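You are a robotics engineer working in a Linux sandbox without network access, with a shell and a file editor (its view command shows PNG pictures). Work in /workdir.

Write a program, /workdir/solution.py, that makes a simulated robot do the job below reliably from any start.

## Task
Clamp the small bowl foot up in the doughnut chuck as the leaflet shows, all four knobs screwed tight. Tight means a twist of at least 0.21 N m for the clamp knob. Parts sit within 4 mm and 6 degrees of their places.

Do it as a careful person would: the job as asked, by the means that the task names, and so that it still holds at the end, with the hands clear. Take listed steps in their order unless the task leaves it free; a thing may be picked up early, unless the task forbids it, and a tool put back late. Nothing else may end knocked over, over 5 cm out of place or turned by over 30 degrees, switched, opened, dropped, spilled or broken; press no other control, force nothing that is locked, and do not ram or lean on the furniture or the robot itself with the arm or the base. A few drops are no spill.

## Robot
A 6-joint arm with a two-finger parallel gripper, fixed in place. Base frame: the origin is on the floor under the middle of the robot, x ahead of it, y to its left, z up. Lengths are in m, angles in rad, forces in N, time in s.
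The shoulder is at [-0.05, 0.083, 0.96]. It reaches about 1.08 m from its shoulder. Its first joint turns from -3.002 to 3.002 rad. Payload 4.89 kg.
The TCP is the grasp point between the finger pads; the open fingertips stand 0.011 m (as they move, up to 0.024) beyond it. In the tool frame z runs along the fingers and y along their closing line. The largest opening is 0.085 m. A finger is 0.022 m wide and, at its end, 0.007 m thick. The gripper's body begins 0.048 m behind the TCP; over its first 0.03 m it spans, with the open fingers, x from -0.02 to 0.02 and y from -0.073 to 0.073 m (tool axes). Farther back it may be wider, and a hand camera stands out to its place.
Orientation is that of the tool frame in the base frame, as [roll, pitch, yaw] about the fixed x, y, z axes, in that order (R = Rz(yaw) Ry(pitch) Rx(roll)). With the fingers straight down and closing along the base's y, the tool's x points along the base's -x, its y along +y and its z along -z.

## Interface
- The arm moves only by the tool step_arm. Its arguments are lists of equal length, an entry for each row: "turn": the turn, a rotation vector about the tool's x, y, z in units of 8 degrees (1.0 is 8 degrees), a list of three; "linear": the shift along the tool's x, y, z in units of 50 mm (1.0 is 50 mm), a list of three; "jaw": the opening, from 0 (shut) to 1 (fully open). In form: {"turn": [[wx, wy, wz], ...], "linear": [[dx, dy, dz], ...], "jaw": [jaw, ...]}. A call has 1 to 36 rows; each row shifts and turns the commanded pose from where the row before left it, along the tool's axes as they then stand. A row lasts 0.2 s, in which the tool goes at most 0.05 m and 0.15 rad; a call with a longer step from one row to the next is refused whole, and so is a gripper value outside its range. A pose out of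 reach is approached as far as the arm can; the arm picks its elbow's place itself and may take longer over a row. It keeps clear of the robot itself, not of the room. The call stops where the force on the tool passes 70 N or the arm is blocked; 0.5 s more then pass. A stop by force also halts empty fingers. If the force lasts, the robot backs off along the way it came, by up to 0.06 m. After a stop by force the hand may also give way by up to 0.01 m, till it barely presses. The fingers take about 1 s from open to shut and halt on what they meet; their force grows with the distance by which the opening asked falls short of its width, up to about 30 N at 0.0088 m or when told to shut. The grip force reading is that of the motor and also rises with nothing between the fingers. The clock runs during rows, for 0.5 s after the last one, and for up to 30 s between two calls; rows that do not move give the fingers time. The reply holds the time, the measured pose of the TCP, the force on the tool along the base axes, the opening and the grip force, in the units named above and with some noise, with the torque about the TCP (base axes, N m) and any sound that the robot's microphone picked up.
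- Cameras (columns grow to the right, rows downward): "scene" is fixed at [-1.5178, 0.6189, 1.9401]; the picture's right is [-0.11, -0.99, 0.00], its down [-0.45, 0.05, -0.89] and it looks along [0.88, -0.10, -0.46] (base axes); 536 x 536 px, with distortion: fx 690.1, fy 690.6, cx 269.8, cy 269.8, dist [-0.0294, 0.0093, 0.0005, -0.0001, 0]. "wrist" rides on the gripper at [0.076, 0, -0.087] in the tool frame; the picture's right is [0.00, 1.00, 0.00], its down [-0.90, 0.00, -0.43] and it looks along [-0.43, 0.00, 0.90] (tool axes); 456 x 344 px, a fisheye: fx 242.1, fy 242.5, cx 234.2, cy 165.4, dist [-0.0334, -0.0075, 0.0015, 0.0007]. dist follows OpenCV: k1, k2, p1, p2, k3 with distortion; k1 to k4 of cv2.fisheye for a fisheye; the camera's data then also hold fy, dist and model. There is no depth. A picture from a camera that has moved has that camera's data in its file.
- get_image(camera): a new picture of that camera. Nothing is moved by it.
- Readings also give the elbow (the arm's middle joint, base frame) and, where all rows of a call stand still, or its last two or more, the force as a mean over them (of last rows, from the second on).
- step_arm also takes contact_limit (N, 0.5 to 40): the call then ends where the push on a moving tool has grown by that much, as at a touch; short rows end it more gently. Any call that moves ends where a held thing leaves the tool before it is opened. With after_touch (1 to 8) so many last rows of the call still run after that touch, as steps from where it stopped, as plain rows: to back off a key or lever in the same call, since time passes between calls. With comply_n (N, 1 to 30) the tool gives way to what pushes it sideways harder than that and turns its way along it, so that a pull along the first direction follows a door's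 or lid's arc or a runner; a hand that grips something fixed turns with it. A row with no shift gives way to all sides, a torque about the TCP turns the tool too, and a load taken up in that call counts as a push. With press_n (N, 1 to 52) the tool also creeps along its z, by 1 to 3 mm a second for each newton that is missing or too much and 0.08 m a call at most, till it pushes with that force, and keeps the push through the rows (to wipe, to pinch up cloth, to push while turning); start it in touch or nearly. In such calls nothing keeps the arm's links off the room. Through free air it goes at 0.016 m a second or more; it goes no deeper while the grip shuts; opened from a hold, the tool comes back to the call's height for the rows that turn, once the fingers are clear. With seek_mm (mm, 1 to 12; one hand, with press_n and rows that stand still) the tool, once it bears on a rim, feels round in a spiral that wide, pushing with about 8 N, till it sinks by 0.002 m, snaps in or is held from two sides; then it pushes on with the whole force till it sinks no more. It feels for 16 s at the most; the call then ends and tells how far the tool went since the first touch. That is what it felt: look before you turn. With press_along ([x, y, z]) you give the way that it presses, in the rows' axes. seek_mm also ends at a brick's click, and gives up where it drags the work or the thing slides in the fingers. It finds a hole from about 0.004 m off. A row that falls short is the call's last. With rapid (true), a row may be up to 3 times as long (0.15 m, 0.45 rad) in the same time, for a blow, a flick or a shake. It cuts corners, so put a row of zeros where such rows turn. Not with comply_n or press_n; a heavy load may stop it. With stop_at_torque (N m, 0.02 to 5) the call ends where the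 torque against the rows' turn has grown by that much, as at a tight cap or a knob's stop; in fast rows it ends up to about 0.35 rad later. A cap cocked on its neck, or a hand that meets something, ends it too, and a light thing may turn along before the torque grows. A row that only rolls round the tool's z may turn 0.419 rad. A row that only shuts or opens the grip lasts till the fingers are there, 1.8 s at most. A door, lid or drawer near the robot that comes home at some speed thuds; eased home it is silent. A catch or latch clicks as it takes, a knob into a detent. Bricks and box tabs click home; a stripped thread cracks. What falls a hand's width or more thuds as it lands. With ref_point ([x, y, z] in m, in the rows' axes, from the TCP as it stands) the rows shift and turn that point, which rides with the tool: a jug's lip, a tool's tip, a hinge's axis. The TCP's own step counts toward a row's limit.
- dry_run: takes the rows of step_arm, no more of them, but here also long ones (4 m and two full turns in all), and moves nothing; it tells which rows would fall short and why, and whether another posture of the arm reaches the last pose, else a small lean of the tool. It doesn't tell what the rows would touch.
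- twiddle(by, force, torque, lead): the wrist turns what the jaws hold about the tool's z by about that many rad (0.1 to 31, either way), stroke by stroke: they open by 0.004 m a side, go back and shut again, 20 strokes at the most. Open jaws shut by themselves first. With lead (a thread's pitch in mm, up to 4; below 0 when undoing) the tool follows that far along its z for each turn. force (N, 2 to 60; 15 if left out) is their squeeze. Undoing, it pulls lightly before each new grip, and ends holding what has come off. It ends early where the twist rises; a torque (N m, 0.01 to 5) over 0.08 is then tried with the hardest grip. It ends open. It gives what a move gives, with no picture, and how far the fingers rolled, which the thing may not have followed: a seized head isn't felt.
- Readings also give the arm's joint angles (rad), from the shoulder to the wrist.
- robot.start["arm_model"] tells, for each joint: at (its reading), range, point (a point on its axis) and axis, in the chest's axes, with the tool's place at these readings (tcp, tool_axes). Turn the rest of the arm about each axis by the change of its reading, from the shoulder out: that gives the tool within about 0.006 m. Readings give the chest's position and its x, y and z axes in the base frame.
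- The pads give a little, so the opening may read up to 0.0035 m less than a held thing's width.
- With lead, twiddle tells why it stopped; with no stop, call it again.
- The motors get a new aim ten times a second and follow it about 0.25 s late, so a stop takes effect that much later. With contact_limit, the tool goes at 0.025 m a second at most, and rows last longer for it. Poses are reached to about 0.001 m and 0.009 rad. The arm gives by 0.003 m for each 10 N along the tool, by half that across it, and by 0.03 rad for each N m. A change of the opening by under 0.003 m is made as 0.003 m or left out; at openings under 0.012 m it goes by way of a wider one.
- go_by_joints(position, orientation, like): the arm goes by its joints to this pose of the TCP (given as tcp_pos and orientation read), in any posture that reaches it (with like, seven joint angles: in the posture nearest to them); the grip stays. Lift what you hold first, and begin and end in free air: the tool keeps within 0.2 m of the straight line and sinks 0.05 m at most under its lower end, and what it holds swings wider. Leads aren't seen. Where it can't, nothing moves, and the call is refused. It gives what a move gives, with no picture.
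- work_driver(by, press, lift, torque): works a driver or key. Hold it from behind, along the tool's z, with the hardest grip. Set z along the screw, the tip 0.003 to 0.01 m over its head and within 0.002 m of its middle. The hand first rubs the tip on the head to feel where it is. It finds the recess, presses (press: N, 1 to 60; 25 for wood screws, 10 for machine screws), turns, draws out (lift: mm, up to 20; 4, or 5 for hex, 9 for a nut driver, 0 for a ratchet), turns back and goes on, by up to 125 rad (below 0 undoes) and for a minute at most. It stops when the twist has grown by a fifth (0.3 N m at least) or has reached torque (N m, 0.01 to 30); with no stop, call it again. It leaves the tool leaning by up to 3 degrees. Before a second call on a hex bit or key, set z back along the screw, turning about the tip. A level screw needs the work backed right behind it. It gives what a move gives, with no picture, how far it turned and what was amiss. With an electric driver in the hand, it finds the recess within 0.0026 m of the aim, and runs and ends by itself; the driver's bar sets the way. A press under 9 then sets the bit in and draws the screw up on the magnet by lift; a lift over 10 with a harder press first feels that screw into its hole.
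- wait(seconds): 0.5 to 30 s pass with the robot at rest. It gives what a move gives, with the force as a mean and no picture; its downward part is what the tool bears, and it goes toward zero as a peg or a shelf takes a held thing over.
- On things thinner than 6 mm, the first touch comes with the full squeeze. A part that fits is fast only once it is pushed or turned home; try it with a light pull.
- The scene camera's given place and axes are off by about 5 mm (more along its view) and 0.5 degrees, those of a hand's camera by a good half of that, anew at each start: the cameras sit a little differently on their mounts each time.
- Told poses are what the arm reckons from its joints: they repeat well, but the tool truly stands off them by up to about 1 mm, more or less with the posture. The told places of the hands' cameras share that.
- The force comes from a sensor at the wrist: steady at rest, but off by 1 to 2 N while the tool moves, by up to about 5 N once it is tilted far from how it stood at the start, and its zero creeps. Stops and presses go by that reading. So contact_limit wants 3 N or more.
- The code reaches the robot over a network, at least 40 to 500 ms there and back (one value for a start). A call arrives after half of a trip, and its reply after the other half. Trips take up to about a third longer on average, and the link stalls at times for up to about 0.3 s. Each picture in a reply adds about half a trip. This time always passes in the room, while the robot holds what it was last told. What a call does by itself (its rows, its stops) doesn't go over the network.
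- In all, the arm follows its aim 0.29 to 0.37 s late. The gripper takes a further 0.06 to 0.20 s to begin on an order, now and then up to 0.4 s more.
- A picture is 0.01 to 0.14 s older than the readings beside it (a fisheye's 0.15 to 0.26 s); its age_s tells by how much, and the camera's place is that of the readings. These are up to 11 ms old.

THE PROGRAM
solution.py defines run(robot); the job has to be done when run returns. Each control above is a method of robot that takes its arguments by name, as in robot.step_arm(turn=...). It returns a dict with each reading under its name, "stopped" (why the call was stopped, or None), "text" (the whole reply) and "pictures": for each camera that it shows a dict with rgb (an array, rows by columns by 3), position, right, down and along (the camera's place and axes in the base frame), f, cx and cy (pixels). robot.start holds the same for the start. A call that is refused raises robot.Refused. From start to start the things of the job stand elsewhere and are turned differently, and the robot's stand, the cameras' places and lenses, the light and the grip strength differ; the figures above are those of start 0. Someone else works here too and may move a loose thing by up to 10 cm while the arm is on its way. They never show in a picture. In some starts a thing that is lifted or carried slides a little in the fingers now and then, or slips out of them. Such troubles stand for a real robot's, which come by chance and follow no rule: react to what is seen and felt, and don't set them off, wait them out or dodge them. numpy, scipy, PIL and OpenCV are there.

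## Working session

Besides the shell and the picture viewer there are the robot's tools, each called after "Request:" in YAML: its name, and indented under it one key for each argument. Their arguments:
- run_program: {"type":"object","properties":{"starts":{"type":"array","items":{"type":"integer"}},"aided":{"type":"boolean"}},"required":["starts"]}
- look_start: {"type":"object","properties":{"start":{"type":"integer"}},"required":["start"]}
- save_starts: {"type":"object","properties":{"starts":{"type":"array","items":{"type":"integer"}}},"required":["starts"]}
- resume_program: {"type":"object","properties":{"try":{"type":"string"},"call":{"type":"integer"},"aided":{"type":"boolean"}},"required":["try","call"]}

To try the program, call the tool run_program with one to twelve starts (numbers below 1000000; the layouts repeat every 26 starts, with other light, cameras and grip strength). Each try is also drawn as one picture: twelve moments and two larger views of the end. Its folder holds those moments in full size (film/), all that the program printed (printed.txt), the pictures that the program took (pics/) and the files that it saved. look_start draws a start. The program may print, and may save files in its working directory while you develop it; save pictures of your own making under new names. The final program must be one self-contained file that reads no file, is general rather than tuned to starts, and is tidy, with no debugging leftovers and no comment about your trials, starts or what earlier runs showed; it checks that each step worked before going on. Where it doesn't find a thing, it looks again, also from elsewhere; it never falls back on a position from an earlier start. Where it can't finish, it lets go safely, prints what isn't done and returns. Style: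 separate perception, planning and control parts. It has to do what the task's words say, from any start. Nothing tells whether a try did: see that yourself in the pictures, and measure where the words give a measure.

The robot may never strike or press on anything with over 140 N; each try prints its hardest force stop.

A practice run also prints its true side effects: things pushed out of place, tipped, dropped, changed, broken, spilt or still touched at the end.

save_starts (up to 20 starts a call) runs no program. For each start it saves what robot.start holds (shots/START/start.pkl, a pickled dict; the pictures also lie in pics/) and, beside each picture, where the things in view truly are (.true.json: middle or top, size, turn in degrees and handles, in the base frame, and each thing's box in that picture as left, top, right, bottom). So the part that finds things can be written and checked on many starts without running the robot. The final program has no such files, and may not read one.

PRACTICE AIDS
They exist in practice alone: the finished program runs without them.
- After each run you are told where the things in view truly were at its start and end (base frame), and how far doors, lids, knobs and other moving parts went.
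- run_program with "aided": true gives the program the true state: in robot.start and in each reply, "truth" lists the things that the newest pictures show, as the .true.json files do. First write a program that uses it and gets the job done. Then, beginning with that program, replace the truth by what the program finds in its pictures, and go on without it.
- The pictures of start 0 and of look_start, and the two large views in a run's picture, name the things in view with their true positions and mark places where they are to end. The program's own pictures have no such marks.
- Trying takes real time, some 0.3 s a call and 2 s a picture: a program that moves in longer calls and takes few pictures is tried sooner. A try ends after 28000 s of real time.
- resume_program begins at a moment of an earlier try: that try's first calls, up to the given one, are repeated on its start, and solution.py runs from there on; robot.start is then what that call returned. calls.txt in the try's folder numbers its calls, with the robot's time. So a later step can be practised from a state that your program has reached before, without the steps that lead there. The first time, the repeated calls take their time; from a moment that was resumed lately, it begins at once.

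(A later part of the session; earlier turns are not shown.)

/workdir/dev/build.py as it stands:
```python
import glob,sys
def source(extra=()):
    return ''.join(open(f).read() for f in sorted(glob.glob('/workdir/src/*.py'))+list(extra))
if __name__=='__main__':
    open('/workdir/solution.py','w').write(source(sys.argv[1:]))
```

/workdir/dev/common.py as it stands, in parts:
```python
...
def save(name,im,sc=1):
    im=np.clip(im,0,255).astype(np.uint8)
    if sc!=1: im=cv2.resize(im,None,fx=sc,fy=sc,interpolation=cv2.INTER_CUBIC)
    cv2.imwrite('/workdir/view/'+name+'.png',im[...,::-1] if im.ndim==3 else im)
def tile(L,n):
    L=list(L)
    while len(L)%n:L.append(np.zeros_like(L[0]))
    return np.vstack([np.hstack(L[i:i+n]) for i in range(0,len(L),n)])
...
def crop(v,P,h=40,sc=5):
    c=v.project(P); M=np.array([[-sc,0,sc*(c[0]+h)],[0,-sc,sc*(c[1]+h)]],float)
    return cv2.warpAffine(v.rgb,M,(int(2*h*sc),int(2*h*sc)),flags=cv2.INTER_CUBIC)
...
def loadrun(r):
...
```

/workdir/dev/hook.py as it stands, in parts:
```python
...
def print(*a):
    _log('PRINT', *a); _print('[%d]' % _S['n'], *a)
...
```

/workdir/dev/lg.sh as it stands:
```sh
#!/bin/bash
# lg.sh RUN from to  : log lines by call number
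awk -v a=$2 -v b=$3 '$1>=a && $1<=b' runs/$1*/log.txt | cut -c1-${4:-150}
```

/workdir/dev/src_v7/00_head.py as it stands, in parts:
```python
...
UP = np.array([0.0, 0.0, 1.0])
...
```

View /workdir/runs/042_start7818/film.png

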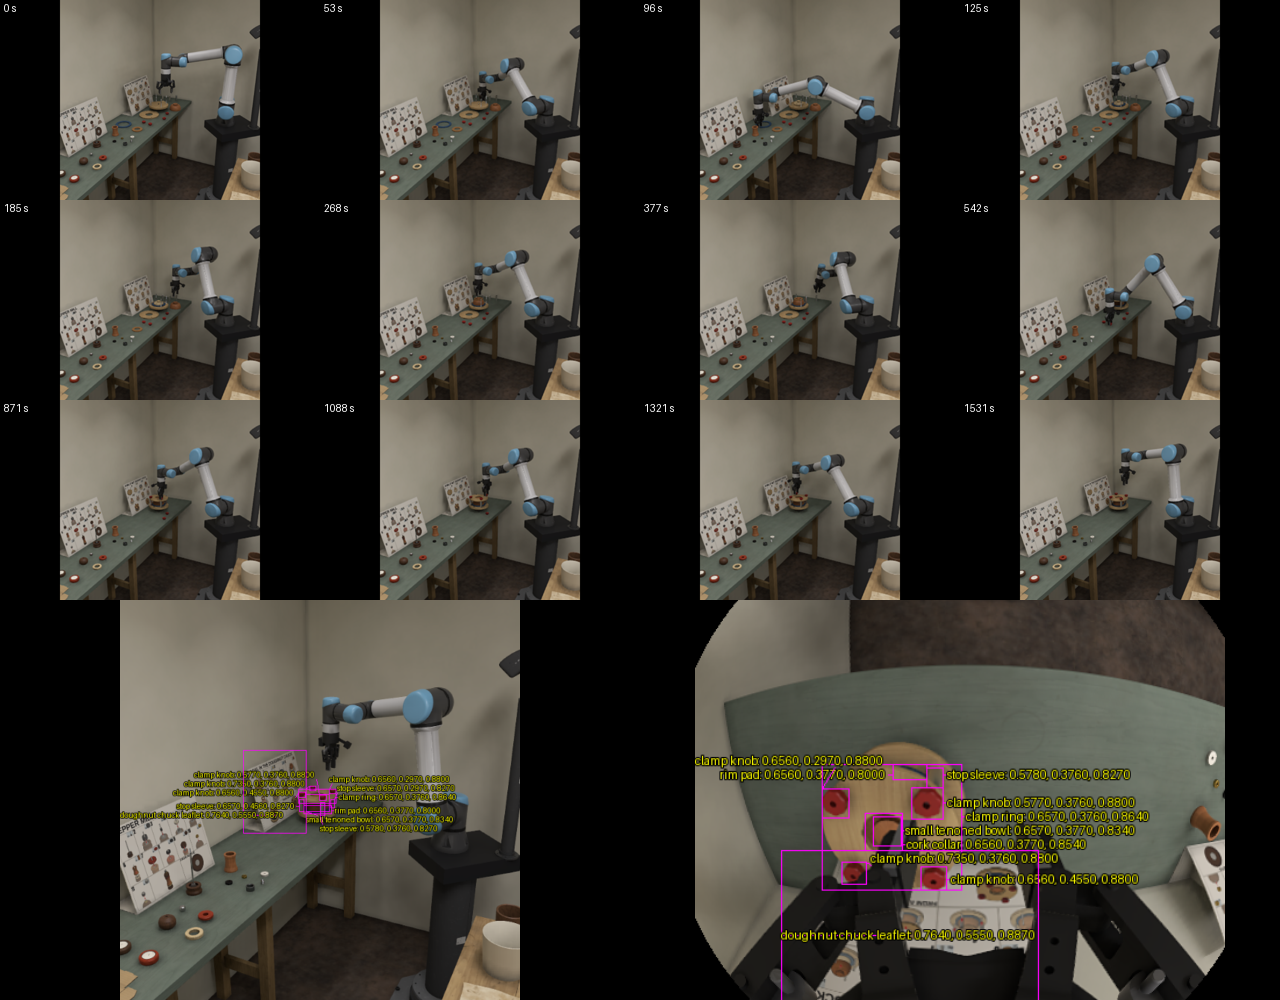

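Request:
run_program:
  starts: [7821,7822,7824,7825,10400,10401,10405,10410,10411,10414,10415,10417]

```text
start 7821: the program ran to its end; ended at 1442 s after 309 calls; force stops 0; side effects: none; picture: runs/043_start7821/film.png
truly, at the start (base frame, m): centring block middle [0.719, 0.256, 0.76], turned 54.0 degrees; rim pad middle [0.365, 0.782, 0.744], turned -99.0 degrees; small tenoned bowl middle [0.923, 0.234, 0.77], turned -143.0 degrees; cork collar middle [0.261, 0.644, 0.744], turned 63.0 degrees; clamp ring middle [0.575, 0.576, 0.746], turned -45.0 degrees; stop sleeve middle [0.879, 0.099, 0.771], turned 7.0 degrees; stop sleeve middle [0.83, 0.119, 0.771], turned 75.0 degrees; stop sleeve middle [0.814, 0.164, 0.771], turned -7.0 degrees; stop sleeve middle [0.801, 0.326, 0.771], turned -162.0 degrees; clamp knob middle [0.59, 0.328, 0.749], turned 52.0 degrees; clamp knob middle [0.382, 0.517, 0.749], turned -6.0 degrees; clamp knob middle [0.527, 0.338, 0.749], turned -49.0 degrees; clamp knob middle [0.489, 0.449, 0.749], turned -95.0 degrees
truly, at the end (base frame, m): rim pad middle [0.693, 0.412, 0.8], turned -97.0 degrees; small tenoned bowl middle [0.692, 0.412, 0.834], turned -143.0 degrees; cork collar middle [0.691, 0.412, 0.854], turned 65.0 degrees; clamp ring middle [0.691, 0.412, 0.864], turned -45.0 degrees; stop sleeve middle [0.613, 0.412, 0.827], turned 120.0 degrees; stop sleeve middle [0.692, 0.333, 0.827], turned -7.0 degrees; stop sleeve middle [0.692, 0.491, 0.827], turned -132.0 degrees; clamp knob middle [0.692, 0.491, 0.88], turned -30.0 degrees; clamp knob middle [0.613, 0.412, 0.88], turned -90.0 degrees; clamp knob middle [0.771, 0.412, 0.88], turned -131.0 degrees; clamp knob middle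 [0.692, 0.333, 0.88], turned -152.0 degrees; doughnut chuck leaflet middle [0.799, 0.59, 0.887], turned -45.0 degrees
[67] Trying again: the fingers shut to 0 mm instead of 44 mm.
[309] Done: the bowl is clamped and all four knobs are tight.
calls 309 pics 61 cpu 51

start 7822: the program ran to its end; ended at 1409 s after 307 calls; force stops 0; side effects: none; picture: runs/043_start7822/film.png
truly, at the start (base frame, m): centring block middle [0.717, 0.245, 0.76], turned -42.0 degrees; rim pad middle [0.303, 0.739, 0.744], turned -101.0 degrees; small tenoned bowl middle [0.536, 0.219, 0.77], turned 68.0 degrees; cork collar middle [0.155, 0.612, 0.744], turned -43.0 degrees; clamp ring middle [0.451, 0.56, 0.746], turned -45.0 degrees; stop sleeve middle [0.707, 0.096, 0.771], turned -37.0 degrees; stop sleeve middle [0.878, 0.327, 0.771], turned -124.0 degrees; stop sleeve middle [0.802, 0.301, 0.771], turned 51.0 degrees; stop sleeve middle [0.673, 0.149, 0.771], turned 78.0 degrees; clamp knob middle [0.455, 0.352, 0.749], turned 0.0 degrees; clamp knob middle [0.415, 0.399, 0.749], turned 17.0 degrees; clamp knob middle [0.353, 0.473, 0.749], turned 133.0 degrees; clamp knob middle [0.239, 0.539, 0.749], turned -60.0 degrees
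truly, at the end (base frame, m): rim pad middle [0.585, 0.377, 0.8], turned -101.0 degrees; small tenoned bowl middle [0.586, 0.377, 0.834], turned 68.0 degrees; cork collar middle [0.586, 0.377, 0.854], turned -44.0 degrees; clamp ring middle [0.585, 0.376, 0.864], turned -45.0 degrees; stop sleeve middle [0.586, 0.455, 0.827], turned -94.0 degrees; stop sleeve middle [0.585, 0.297, 0.827], turned 81.0 degrees; stop sleeve middle [0.507, 0.377, 0.827], turned 18.0 degrees; clamp knob middle [0.585, 0.297, 0.88], turned 4.0 degrees; clamp knob middle [0.664, 0.376, 0.88], turned -32.0 degrees; clamp knob middle [0.506, 0.376, 0.88], turned 69.0 degrees; clamp knob middle [0.585, 0.455, 0.88], turned -140.0 degrees; doughnut chuck leaflet middle [0.685, 0.569, 0.887], turned -45.0 degrees
[82] Trying again: the fingers shut to 0 mm instead of 23 mm.
[307] Done: the bowl is clamped and all four knobs are tight.
calls 307 pics 61 cpu 44

start 7824: the program ran to its end; ended at 1733 s after 404 calls; force stops 0; side effects: none; picture: runs/043_start7824/film.png
truly, at the start (base frame, m): centring block middle [0.763, 0.356, 0.76], turned -111.0 degrees; rim pad middle [0.373, 0.755, 0.744], turned -70.0 degrees; small tenoned bowl middle [0.67, 0.212, 0.77], turned -156.0 degrees; cork collar middle [0.2, 0.69, 0.744], turned -8.0 degrees; clamp ring middle [0.514, 0.546, 0.746], turned 52.0 degrees; stop sleeve middle [0.768, 0.115, 0.771], turned -82.0 degrees; stop sleeve middle [0.563, 0.278, 0.771], turned -122.0 degrees; stop sleeve middle [0.817, 0.135, 0.771], turned -78.0 degrees; stop sleeve middle [0.917, 0.223, 0.771], turned 177.0 degrees; clamp knob middle [0.481, 0.384, 0.749], turned -133.0 degrees; clamp knob middle [0.267, 0.518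, 0.749], turned 55.0 degrees; clamp knob middle [0.32, 0.603, 0.749], turned 112.0 degrees; clamp knob middle [0.375, 0.458, 0.749], turned 103.0 degrees; shaft guide middle [0.126, 0.786, 0.744], turned -45.0 degrees; mill spring middle [0.062, 0.808, 0.748], turned -45.0 degrees; ring burr middle [0.03, 0.861, 0.749], turned -45.0 degrees
truly, at the end (base frame, m): rim pad middle [0.622, 0.412, 0.8], turned -70.0 degrees; small tenoned bowl middle [0.621, 0.412, 0.834], turned -156.0 degrees; cork collar middle [0.622, 0.412, 0.854], turned 96.0 degrees; clamp ring middle [0.62, 0.411, 0.864], turned 135.0 degrees; stop sleeve middle [0.621, 0.333, 0.827], turned -67.0 degrees; stop sleeve middle [0.62, 0.491, 0.827], turned -29.0 degrees; stop sleeve middle [0.541, 0.411, 0.827], turned -51.0 degrees; clamp knob middle [0.542, 0.412, 0.88], turned 155.0 degrees; clamp knob middle [0.621, 0.333, 0.88], turned -20.0 degrees; clamp knob middle [0.621, 0.491, 0.88], turned 59.0 degrees; clamp knob middle [0.7, 0.412, 0.88], turned 56.0 degrees; doughnut chuck leaflet middle [0.739, 0.59, 0.887], turned -45.0 degrees
[84] Trying again: the part left the fingers.
[102] Trying again: the part left the fingers.
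[143] Trying again: the part left the fingers.
[231] Trying again: the part left the fingers.
[251] Trying again: the part left the fingers.
[404] Done: the bowl is clamped and all four knobs are tight.
calls 404 pics 88 cpu 85

start 7825: the program ran to its end; ended at 1448 s after 295 calls; force stops 0; side effects: none; picture: runs/043_start7825/film.png
truly, at the start (base frame, m): centring block middle [1.012, 0.389, 0.76], turned -125.0 degrees; rim pad middle [0.564, 0.813, 0.744], turned -117.0 degrees; small tenoned bowl middle [0.765, 0.292, 0.77], turned -64.0 degrees; cork collar middle [0.378, 0.747, 0.744], turned 140.0 degrees; clamp ring middle [0.626, 0.569, 0.746], turned -50.0 degrees; stop sleeve middle [0.886, 0.123, 0.771], turned 18.0 degrees; stop sleeve middle [0.895, 0.208, 0.771], turned -110.0 degrees; stop sleeve middle [0.63, 0.325, 0.771], turned -36.0 degrees; stop sleeve middle [0.903, 0.263, 0.771], turned 26.0 degrees; clamp knob middle [0.506, 0.692, 0.749], turned -62.0 degrees; clamp knob middle [0.521, 0.485, 0.749], turned -33.0 degrees; clamp knob middle [0.572, 0.42, 0.749], turned -8.0 degrees; clamp knob middle [0.43, 0.628, 0.749], turned -75.0 degrees; mill spring middle [0.168, 0.843, 0.748], turned -45.0 degrees; shaft guide middle [0.232, 0.822, 0.744], turned -45.0 degrees
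truly, at the end (base frame, m): rim pad middle [0.728, 0.446, 0.8], turned -57.0 degrees; small tenoned bowl middle [0.728, 0.447, 0.834], turned -64.0 degrees; cork collar middle [0.727, 0.447, 0.854], turned 140.0 degrees; clamp ring middle [0.727, 0.447, 0.864], turned -45.0 degrees; stop sleeve middle [0.727, 0.527, 0.827], turned 123.0 degrees; stop sleeve middle [0.648, 0.447, 0.827], turned -66.0 degrees; stop sleeve middle [0.728, 0.368, 0.827], turned 56.0 degrees; clamp knob middle [0.806, 0.447, 0.88], turned -146.0 degrees; clamp knob middle [0.727, 0.526, 0.88], turned -58.0 degrees; clamp knob middle [0.648, 0.447, 0.88], turned -91.0 degrees; clamp knob middle [0.727, 0.368, 0.88], turned -101.0 degrees; doughnut chuck leaflet middle [0.835, 0.625, 0.887], turned -45.0 degrees
[295] Done: the bowl is clamped and all four knobs are tight.
calls 295 pics 59 cpu 44

start 10400: the program ran to its end; ended at 1401 s after 317 calls; force stops 0; side effects: none; picture: runs/043_start10400/film.png
truly, at the start (base frame, m): centring block middle [0.856, 0.337, 0.76], turned -49.0 degrees; rim pad middle [0.454, 0.782, 0.744], turned 20.0 degrees; small tenoned bowl middle [0.728, 0.265, 0.77], turned -58.0 degrees; cork collar middle [0.357, 0.61, 0.744], turned -126.0 degrees; clamp ring middle [0.569, 0.571, 0.746], turned 41.0 degrees; stop sleeve middle [0.919, 0.242, 0.771], turned -139.0 degrees; stop sleeve middle [0.757, 0.149, 0.771], turned -5.0 degrees; stop sleeve middle [1.031, 0.311, 0.771], turned -166.0 degrees; stop sleeve middle [0.839, 0.163, 0.771], turned -42.0 degrees; clamp knob middle [0.603, 0.301, 0.749], turned -152.0 degrees; clamp knob middle [0.578, 0.387, 0.749], turned 165.0 degrees; clamp knob middle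 [0.461, 0.482, 0.749], turned 101.0 degrees; clamp knob middle [0.397, 0.513, 0.749], turned -158.0 degrees
truly, at the end (base frame, m): rim pad middle [0.691, 0.412, 0.8], turned 20.0 degrees; small tenoned bowl middle [0.693, 0.411, 0.834], turned -73.0 degrees; cork collar middle [0.693, 0.411, 0.854], turned -127.0 degrees; clamp ring middle [0.692, 0.412, 0.864], turned 45.0 degrees; stop sleeve middle [0.692, 0.332, 0.827], turned -79.0 degrees; stop sleeve middle [0.612, 0.411, 0.827], turned -34.0 degrees; stop sleeve middle [0.692, 0.49, 0.827], turned 118.0 degrees; clamp knob middle [0.613, 0.412, 0.88], turned 165.0 degrees; clamp knob middle [0.771, 0.412, 0.88], turned 100.0 degrees; clamp knob middle [0.692, 0.333, 0.88], turned 68.0 degrees; clamp knob middle [0.692, 0.491, 0.88], turned 164.0 degrees; doughnut chuck leaflet middle [0.799, 0.59, 0.887], turned -45.0 degrees
[317] Done: the bowl is clamped and all four knobs are tight.
calls 317 pics 62 cpu 43

start 10401: the program ran to its end; ended at 1599 s after 340 calls; force stops 0; side effects: none; picture: runs/043_start10401/film.png
truly, at the start (base frame, m): centring block middle [0.818, 0.347, 0.76], turned -128.0 degrees; rim pad middle [0.422, 0.898, 0.744], turned -160.0 degrees; small tenoned bowl middle [0.7, 0.285, 0.77], turned -45.0 degrees; cork collar middle [0.314, 0.729, 0.744], turned -176.0 degrees; clamp ring middle [0.522, 0.631, 0.746], turned -45.0 degrees; stop sleeve middle [0.889, 0.303, 0.771], turned -138.0 degrees; stop sleeve middle [0.709, 0.157, 0.771], turned 24.0 degrees; stop sleeve middle [0.851, 0.234, 0.771], turned -8.0 degrees; stop sleeve middle [0.886, 0.19, 0.771], turned -111.0 degrees; clamp knob middle [0.472, 0.427, 0.749],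 turned 152.0 degrees; clamp knob middle [0.573, 0.333, 0.749], turned -151.0 degrees; clamp knob middle [0.338, 0.542, 0.749], turned 37.0 degrees; clamp knob middle [0.248, 0.846, 0.749], turned 13.0 degrees
truly, at the end (base frame, m): rim pad middle [0.655, 0.447, 0.8], turned -159.0 degrees; small tenoned bowl middle [0.657, 0.447, 0.834], turned -45.0 degrees; cork collar middle [0.656, 0.448, 0.854], turned -176.0 degrees; clamp ring middle [0.656, 0.447, 0.864], turned -45.0 degrees; stop sleeve middle [0.577, 0.447, 0.827], turned -108.0 degrees; stop sleeve middle [0.656, 0.369, 0.827], turned 54.0 degrees; stop sleeve middle [0.656, 0.527, 0.827], turned -176.0 degrees; clamp knob middle [0.656, 0.368, 0.88], turned 72.0 degrees; clamp knob middle [0.735, 0.447, 0.88], turned 129.0 degrees; clamp knob middle [0.577, 0.447, 0.88], turned 11.0 degrees; clamp knob middle [0.656, 0.526, 0.88], turned -68.0 degrees; doughnut chuck leaflet middle [0.764, 0.625, 0.887], turned -45.0 degrees
[38] Trying again: the fingers shut to 0 mm instead of 32 mm.
[153] Trying again: the part left the fingers.
[340] Done: the bowl is clamped and all four knobs are tight.
calls 340 pics 67 cpu 50

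start 10405: the program ran to its end; ended at 1511 s after 338 calls; force stops 0; side effects: none; picture: runs/043_start10405/film.png
truly, at the start (base frame, m): centring block middle [0.881, 0.229, 0.76], turned 118.0 degrees; rim pad middle [0.44, 0.748, 0.744], turned -158.0 degrees; small tenoned bowl middle [0.713, 0.163, 0.77], turned -152.0 degrees; cork collar middle [0.286, 0.634, 0.744], turned -152.0 degrees; clamp ring middle [0.533, 0.534, 0.746], turned -44.0 degrees; stop sleeve middle [0.8, 0.066, 0.771], turned -168.0 degrees; stop sleeve middle [0.844, 0.315, 0.771], turned -35.0 degrees; stop sleeve middle [1.056, 0.304, 0.771], turned -158.0 degrees; stop sleeve middle [0.829, 0.019, 0.771], turned -86.0 degrees; clamp knob middle [0.354, 0.545, 0.749], turned 151.0 degrees; clamp knob middle [0.547, 0.354, 0.749], turned 47.0 degrees; clamp knob middle [0.429, 0.395, 0.749], turned 167.0 degrees; clamp knob middle [0.395, 0.486, 0.749], turned -27.0 degrees; shaft guide middle [0.197, 0.716, 0.744], turned -45.0 degrees; mill spring middle [0.133, 0.737, 0.748], turned -45.0 degrees
truly, at the end (base frame, m): rim pad middle [0.692, 0.34, 0.8], turned -157.0 degrees; small tenoned bowl middle [0.691, 0.341, 0.834], turned -152.0 degrees; cork collar middle [0.691, 0.34, 0.854], turned -152.0 degrees; clamp ring middle [0.691, 0.341, 0.864], turned -45.0 degrees; stop sleeve middle [0.612, 0.341, 0.827], turned 132.0 degrees; stop sleeve middle [0.691, 0.261, 0.827], turned -5.0 degrees; clamp knob middle [0.613, 0.341, 0.88], turned 113.0 degrees; clamp knob middle [0.692, 0.42, 0.88], turned 37.0 degrees; clamp knob middle [0.692, 0.262, 0.88], turned 79.0 degrees; clamp knob middle [0.771, 0.341, 0.88], turned -88.0 degrees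; doughnut chuck leaflet middle [0.801, 0.522, 0.887], turned -46.0 degrees
[38] Trying again: the part left the fingers.
[338] Done: the bowl is clamped and all four knobs are tight.
calls 338 pics 66 cpu 52

start 10410: the program ran to its end; ended at 1538 s after 335 calls; force stops 0; side effects: none; picture: runs/043_start10410/film.png
truly, at the start (base frame, m): centring block middle [0.566, -0.676, 0.76], turned -132.0 degrees; rim pad middle [1.069, -0.253, 0.744], turned 145.0 degrees; small tenoned bowl middle [0.415, -0.617, 0.77], turned -113.0 degrees; cork collar middle [0.975, -0.106, 0.744], turned -161.0 degrees; clamp ring middle [0.838, -0.335, 0.746], turned -37.0 degrees; stop sleeve middle [0.52, -0.557, 0.771], turned 38.0 degrees; stop sleeve middle [0.64, -0.621, 0.771], turned -93.0 degrees; stop sleeve middle [0.523, -0.763, 0.771], turned -68.0 degrees; stop sleeve middle [0.448, -0.743, 0.771], turned -36.0 degrees; clamp knob middle [0.497, -0.468, 0.749], turned 122.0 degrees; clamp knob middle [0.728, -0.226, 0.749], turned -13.0 degrees; clamp knob middle [0.674, -0.372, 0.749], turned -132.0 degrees; clamp knob middle [0.886, -0.174, 0.749], turned -162.0 degrees
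truly, at the end (base frame, m): rim pad middle [0.659, -0.514, 0.8], turned 33.0 degrees; small tenoned bowl middle [0.66, -0.515, 0.834], turned -98.0 degrees; cork collar middle [0.658, -0.515, 0.854], turned -162.0 degrees; clamp ring middle [0.659, -0.515, 0.864], turned -45.0 degrees; stop sleeve middle [0.659, -0.436, 0.827], turned -7.0 degrees; stop sleeve middle [0.581, -0.515, 0.827], turned 7.0 degrees; stop sleeve middle [0.738, -0.515, 0.827], turned -81.0 degrees; clamp knob middle [0.58, -0.515, 0.88], turned 41.0 degrees; clamp knob middle [0.659, -0.594, 0.88], turned -95.0 degrees; clamp knob middle [0.659, -0.436, 0.88], turned -169.0 degrees; clamp knob middle [0.738, -0.515, 0.88], turned 115.0 degrees; doughnut chuck leaflet middle [0.838, -0.623, 0.887], turned -134.0 degrees
[189] Trying again: the part left the fingers.
[335] Done: the bowl is clamped and all four knobs are tight.
calls 335 pics 70 cpu 75

start 10411: the program ran to its end; ended at 1456 s after 315 calls; force stops 0; side effects: none; picture: runs/043_start10411/film.png
truly, at the start (base frame, m): centring block middle [0.184, -0.75, 0.76], turned -137.0 degrees; rim pad middle [0.723, -0.255, 0.744], turned 9.0 degrees; small tenoned bowl middle [0.073, -0.576, 0.77], turned 4.0 degrees; cork collar middle [0.62, -0.11, 0.744], turned 155.0 degrees; clamp ring middle [0.44, -0.383, 0.746], turned -125.0 degrees; stop sleeve middle [0.156, -0.648, 0.771], turned 124.0 degrees; stop sleeve middle [0.151, -0.839, 0.771], turned 70.0 degrees; stop sleeve middle [0.111, -0.707, 0.771], turned -73.0 degrees; stop sleeve middle [-0.017, -0.652, 0.771], turned -46.0 degrees; clamp knob middle [0.195, -0.514, 0.749], turned 42.0 degrees; clamp knob middle [0.26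, -0.344, 0.749], turned -100.0 degrees; clamp knob middle [0.649, -0.427, 0.749], turned -125.0 degrees; clamp knob middle [0.433, -0.173, 0.749], turned -103.0 degrees
truly, at the end (base frame, m): rim pad middle [0.306, -0.514, 0.8], turned 8.0 degrees; small tenoned bowl middle [0.306, -0.516, 0.834], turned 5.0 degrees; cork collar middle [0.305, -0.515, 0.854], turned 155.0 degrees; clamp ring middle [0.306, -0.514, 0.864], turned -135.0 degrees; stop sleeve middle [0.385, -0.515, 0.827], turned 140.0 degrees; stop sleeve middle [0.305, -0.435, 0.827], turned 130.0 degrees; clamp knob middle [0.384, -0.515, 0.88], turned -56.0 degrees; clamp knob middle [0.305, -0.594, 0.88], turned -140.0 degrees; clamp knob middle [0.305, -0.436, 0.88], turned 78.0 degrees; clamp knob middle [0.226, -0.515, 0.88], turned 175.0 degrees; doughnut chuck leaflet middle [0.485, -0.624, 0.887], turned -135.0 degrees
[67] Trying again: the bowl is not where it was, or something has come in its way.
[315] Done: the bowl is clamped and all four knobs are tight.
calls 315 pics 63 cpu 48

start 10414: the program ran to its end; ended at 803 s after 227 calls; force stops 0; side effects: none; picture: runs/043_start10414/film.png
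truly, at the start (base frame, m): centring block middle [0.685, 0.333, 0.76], turned 70.0 degrees; rim pad middle [0.337, 0.803, 0.744], turned 34.0 degrees; small tenoned bowl middle [0.632, 0.184, 0.77], turned -45.0 degrees; cork collar middle [0.223, 0.675, 0.744], turned 96.0 degrees; clamp ring middle [0.379, 0.548, 0.746], turned -41.0 degrees; stop sleeve middle [0.871, 0.235, 0.771], turned 173.0 degrees; stop sleeve middle [0.787, 0.303, 0.771], turned -10.0 degrees; stop sleeve middle [0.528, 0.256, 0.771], turned 34.0 degrees; stop sleeve middle [0.773, 0.23, 0.771], turned -31.0 degrees; clamp knob middle [0.337, 0.375, 0.749], turned -111.0 degrees; clamp knob middle [0.45, 0.299, 0.749], turned -40.0 degrees; clamp knob middle [0.203, 0.515, 0.749], turned -107.0 degrees; clamp knob middle [0.164, 0.79, 0.749], turned 105.0 degrees; doughnut chuck leaflet middle [0.668, 0.586, 0.887], turned -45.0 degrees
truly, at the end (base frame, m): centring block middle [0.55, 0.411, 0.816], turned 72.0 degrees; rim pad middle [0.55, 0.408, 0.81], turned 33.0 degrees; small tenoned bowl middle [0.632, 0.184, 0.77], turned -45.0 degrees; cork collar middle [0.223, 0.675, 0.744], turned 96.0 degrees; clamp ring middle [0.379, 0.548, 0.746], turned -41.0 degrees; stop sleeve middle [0.871, 0.235, 0.771], turned 173.0 degrees; stop sleeve middle [0.787, 0.303, 0.771], turned -10.0 degrees; stop sleeve middle [0.528, 0.256, 0.771], turned 34.0 degrees; stop sleeve middle [0.773, 0.23, 0.771], turned -31.0 degrees; clamp knob middle [0.337, 0.375, 0.749], turned -111.0 degrees; clamp knob middle [0.45, 0.299, 0.749], turned -40.0 degrees; clamp knob middle [0.203, 0.515, 0.749], turned -107.0 degrees; clamp knob middle [0.164, 0.79, 0.749], turned 105.0 degrees; doughnut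 chuck leaflet middle [0.668, 0.586, 0.887], turned -45.0 degrees
[48] Trying again: the part left the fingers.
[64] Trying again: the hand touched something on its way.
[80] Trying again: the hand touched something on its way.
[96] Trying again: the hand touched something on its way.
[112] Trying again: the hand touched something on its way.
[128] Trying again: the hand touched something on its way.
[144] Trying again: the hand touched something on its way.
[161] Trying again: the hand touched something on its way.
[177] Trying again: the hand touched something on its way.
[193] Trying again: the hand touched something on its way.
[209] Trying again: the hand touched something on its way.
[226] Stopped: the hand touched something on its way. Not done: rim pad, bowl, cork collar, stop sleeve, clamp ring, clamp knob.
calls 227 pics 69 cpu 145

start 10415: the program ran to its end; ended at 1533 s after 337 calls; force stops 0; side effects: none; picture: runs/043_start10415/film.png
truly, at the start (base frame, m): centring block middle [0.985, 0.443, 0.76], turned -106.0 degrees; rim pad middle [0.374, 0.89, 0.744], turned -63.0 degrees; small tenoned bowl middle [0.607, 0.368, 0.77], turned 95.0 degrees; cork collar middle [0.234, 0.782, 0.744], turned 130.0 degrees; clamp ring middle [0.553, 0.669, 0.746], turned 134.0 degrees; stop sleeve middle [0.921, 0.286, 0.771], turned -57.0 degrees; stop sleeve middle [0.756, 0.388, 0.771], turned 129.0 degrees; stop sleeve middle [0.761, 0.183, 0.771], turned 93.0 degrees; stop sleeve middle [0.846, 0.242, 0.771], turned -118.0 degrees; clamp knob middle [0.466, 0.524, 0.749], turned -167.0 degrees; clamp knob middle [0.501, 0.471, 0.749], turned -23.0 degrees; clamp knob middle [0.437, 0.756, 0.749], turned 8.0 degrees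; clamp knob middle [0.358, 0.677, 0.749], turned 96.0 degrees
truly, at the end (base frame, m): rim pad middle [0.656, 0.517, 0.8], turned -33.0 degrees; small tenoned bowl middle [0.656, 0.518, 0.834], turned 95.0 degrees; cork collar middle [0.657, 0.519, 0.854], turned 100.0 degrees; clamp ring middle [0.656, 0.518, 0.864], turned -135.0 degrees; stop sleeve middle [0.657, 0.596, 0.827], turned -102.0 degrees; stop sleeve middle [0.578, 0.518, 0.827], turned 108.0 degrees; stop sleeve middle [0.655, 0.438, 0.827], turned -56.0 degrees; clamp knob middle [0.656, 0.439, 0.88], turned 113.0 degrees; clamp knob middle [0.577, 0.518, 0.88], turned -94.0 degrees; clamp knob middle [0.735, 0.518, 0.88], turned -70.0 degrees; clamp knob middle [0.656, 0.597, 0.88], turned 43.0 degrees; doughnut chuck leaflet middle [0.764, 0.696, 0.887], turned -45.0 degrees
[26] Trying again: the part left the fingers.
[102] Trying again: the part left the fingers.
[337] Done: the bowl is clamped and all four knobs are tight.
calls 337 pics 69 cpu 56

start 10417: the program ran to its end; ended at 1505 s after 323 calls; force stops 0; side effects: none; picture: runs/043_start10417/film.png
truly, at the start (base frame, m): centring block middle [0.991, 0.425, 0.76], turned -178.0 degrees; rim pad middle [0.484, 0.875, 0.744], turned 148.0 degrees; small tenoned bowl middle [0.805, 0.332, 0.77], turned 159.0 degrees; cork collar middle [0.31, 0.829, 0.744], turned -23.0 degrees; clamp ring middle [0.547, 0.66, 0.746], turned -46.0 degrees; stop sleeve middle [0.977, 0.303, 0.771], turned -141.0 degrees; stop sleeve middle [0.613, 0.38, 0.771], turned -44.0 degrees; stop sleeve middle [0.885, 0.159, 0.771], turned 52.0 degrees; stop sleeve middle [0.891, 0.247, 0.771], turned -49.0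 degrees; clamp knob middle [0.428, 0.74, 0.749], turned -80.0 degrees; clamp knob middle [0.347, 0.582, 0.749], turned 59.0 degrees; clamp knob middle [0.356, 0.743, 0.749], turned -138.0 degrees; clamp knob middle [0.424, 0.576, 0.749], turned -175.0 degrees
truly, at the end (base frame, m): rim pad middle [0.691, 0.483, 0.8], turned -152.0 degrees; small tenoned bowl middle [0.693, 0.482, 0.834], turned 159.0 degrees; cork collar middle [0.691, 0.483, 0.854], turned -24.0 degrees; clamp ring middle [0.693, 0.482, 0.864], turned -45.0 degrees; stop sleeve middle [0.613, 0.482, 0.827], turned -111.0 degrees; stop sleeve middle [0.692, 0.561, 0.827], turned -14.0 degrees; clamp knob middle [0.692, 0.561, 0.88], turned -164.0 degrees; clamp knob middle [0.692, 0.403, 0.88], turned -28.0 degrees; clamp knob middle [0.771, 0.482, 0.88], turned -167.0 degrees; clamp knob middle [0.613, 0.482, 0.88], turned 132.0 degrees; doughnut chuck leaflet middle [0.799, 0.661, 0.887], turned -45.0 degrees
[22] Trying again: the part left the fingers.
[323] Done: the bowl is clamped and all four knobs are tight.
calls 323 pics 63 cpu 47
```

```bash
cd /workdir && export OMP_NUM_THREADS=1 OPENBLAS_NUM_THREADS=1 && dev/lg.sh 043_start10414 34 66 175; grep -E "TAKE|TRACES" runs/043_start10414/log.txt | tail -12 | cut -c1-130; python3 - <<'E'
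exec(open('/workdir/dev/common.py').read())
d=loadrun('043_start10414')
idx=[i for i,s in enumerate(d['shots']) if 44<=s['n']<=64]; print([(i,d['shots'][i]['n'],d['shots'][i]['tag']) for i in idx])
S=d['sc'](idx[0])
save('f1',tile([crop(d['view'](i),S.chuck.p+0.015*UP,100,2.2) for i in idx[:6]],3))
E
```

```text
 34   91.2    step 3  [0.2965 0.8424 0.8373] gap 0.0308 F [-0.5  0.7  0.4]    
 35   91.2 LOOK 11 take
 35   91.2 ADJ [-0.1  0.4  0. ] 
 36   93.5    step 3  [0.2965 0.8424 0.8373] gap 0.0308 F [-0.2  0.4  0.1]    
 37   97.8    step 18 {'contact_limit': 6} [0.2963 0.8423 0.7672] gap 0.0308 F [-0.6  0.1 -0.1]    
 38   99.6    step 3  [0.2962 0.8423 0.7675] gap 0.0192 F [-0.9 -0.4  0.6]    
 39  101.5    step 6 {'contact_limit': 15} [0.2965 0.8425 0.7876] gap 0.0192 F [-0.5 -0.1 -1.2]    
 40  103.3    step 5  [0.2962 0.8425 0.8373] gap 0.0192 F [-0.5 -0.1 -1.3]    
 41  103.3 LOOK 12 check_load
 41  103.3 HELD rim pad moved [ 0.6  0.4 -0.5] hits 72 share 0.77 tilt 0.0 yaw 0.0 
 42  109.0    step 23  [0.5088 0.4527 0.92  ] gap 0.0192 F [-0.5  0.  -0.1]    
 43  109.0 LOOK 13 check_load
 43  109.0 HELD rim pad moved [-0.   0.6 -0.2] hits 69 share 0.73 tilt 0.0 yaw 0.0 
 44  110.6    step 3  [0.5088 0.4527 0.9201] gap 0.0192 F [-0.7  0.  -0.3]    
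 45  111.9    step 3  [0.5088 0.4527 0.9201] gap 0.0192 F [-0.4  0.2  0. ]    
 46  113.2    step 3  [0.5081 0.454  0.9198] gap 0.0192 F [ 0.  -0.1 -0.1]    
 47  114.5    step 3  [0.5087 0.4528 0.9199] gap 0.0192 F [ 0.  -0.1 -0.5]    
 48  116.2    step 26 {'contact_limit': 4} [0.5085 0.4527 0.8988] gap 0.0000 F [ 0.  -0.5 -0.2] in row 6: the held thing left the tool; the commanded pose is now t   
 48  116.2 PRINT Trying again: the part left the fingers.
 49  119.7    step 14  [0.4614 0.3104 1.0593] gap 0.0000 F [-0.5 -0.5 -0.3]    
 50  122.3    step 3  [0.4614 0.3105 1.0593] gap 0.0853 F [-0.2 -0.2 -0.4]    
 51  122.3 LOOK 14 search
 52  130.8    step 32  [0.5159 0.4476 1.023 ] gap 0.0853 F [-0.4  0.  -0.2]    
 53  130.8 LOOK 15 search
 54  139.1    step 36  [0.5285 0.3881 1.0334] gap 0.0853 F [ 0.   0.5 -0.3]    
 55  142.2    step 12  [0.5297 0.3798 1.0343] gap 0.0853 F [-0.6  0.   0.1]    
 56  142.2 LOOK 16 search
 57  150.4    step 36  [0.5214 0.3897 1.0337] gap 0.0853 F [-0.4  0.4 -0.5]    
 58  150.4 LOOK 17 search
 58  150.4 LEAD rim pad [-0.035 -0.002  0.101] 4
 58  150.4 TRACES hits 386 share 0.95 tilt 8.0 yaw 173.6  [-0.003 -0.004  0.07 ] fill 0.92
 58  150.4 TAKE rim pad [-0.003 -0.004  0.07 ] tilt 8 lean 0 yaw -6 seats True cost 0.0115
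 59  170.0    step 27  [0.5169 0.4383 0.9108] gap 0.0853 F [-1.1  0.1 -0.1]    
 60  172.2    step 3  [0.5169 0.4383 0.9109] gap 0.0308 F [-0.5  0.  -0.3]    
 61  172.2 LOOK 18 take
 61  172.2 ADJ [0. 0. 0.] 
 62  174.2    step 3  [0.5169 0.4383 0.9109] gap 0.0308 F [-0.5 -0.3 -0.4]    
 63  178.6    step 18 {'contact_limit': 6} [0.5157 0.4471 0.8481] gap 0.0308 F [-0.6 -0.4  0.2] in row 18: the force on the tool changed by as much as was asked; t   
 64  180.9    step 8  [0.5174 0.4378 0.9102] gap 0.0308 F [-0.8 -0.1 -1.1]    
 64  180.9 PRINT Trying again: the hand touched something on its way.
 65  184.3    step 13  [0.4617 0.3101 1.0595] gap 0.0308 F [-0.4 -0.1 -1.1]    
 66  186.4    step 3  [0.4617 0.3102 1.0594] gap 0.0853 F [-0.4 -0.1 -1.4]    
138  462.5 TRACES hits 377 share 0.93 tilt 7.7 yaw 173.9  [-0.003 -0.003  0.07 ] fill 0.93
138  462.5 TAKE rim pad [-0.003 -0.003  0.07 ] tilt 8 lean 45 yaw -156 seats False cost 0.0350
155  529.1 TRACES hits 388 share 0.95 tilt 7.8 yaw 160.8  [-0.003 -0.003  0.07 ] fill 0.93
155  529.1 TAKE rim pad [-0.003 -0.003  0.07 ] tilt 8 lean 45 yaw 26 seats False cost 0.0482
171  592.2 TRACES hits 391 share 0.95 tilt 7.7 yaw 166.7  [-0.003 -0.003  0.07 ] fill 0.93
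171  592.2 TAKE rim pad [-0.003 -0.003  0.07 ] tilt 8 lean 0 yaw -13 seats True cost 0.0515
187  649.9 TRACES hits 385 share 0.95 tilt 7.8 yaw 161.8  [-0.003 -0.003  0.07 ] fill 0.93
187  649.9 TAKE rim pad [-0.003 -0.003  0.07 ] tilt 8 lean 0 yaw -18 seats True cost 0.0718
203  708.0 TRACES hits 379 share 0.92 tilt 7.6 yaw 161.6  [-0.003 -0.003  0.07 ] fill 0.94
203  708.0 TAKE rim pad [-0.003 -0.003  0.07 ] tilt 8 lean 0 yaw -18 seats True cost 0.0916
219  765.8 TRACES hits 377 share 0.93 tilt 7.6 yaw 171.8  [-0.003 -0.003  0.07 ] fill 0.93
219  765.8 TAKE rim pad [-0.003 -0.003  0.07 ] tilt 8 lean 0 yaw 67 seats True cost 0.0124
[(14, 51, 'search'), (15, 53, 'search'), (16, 56, 'search'), (17, 58, 'search'), (18, 61, 'take')]
```

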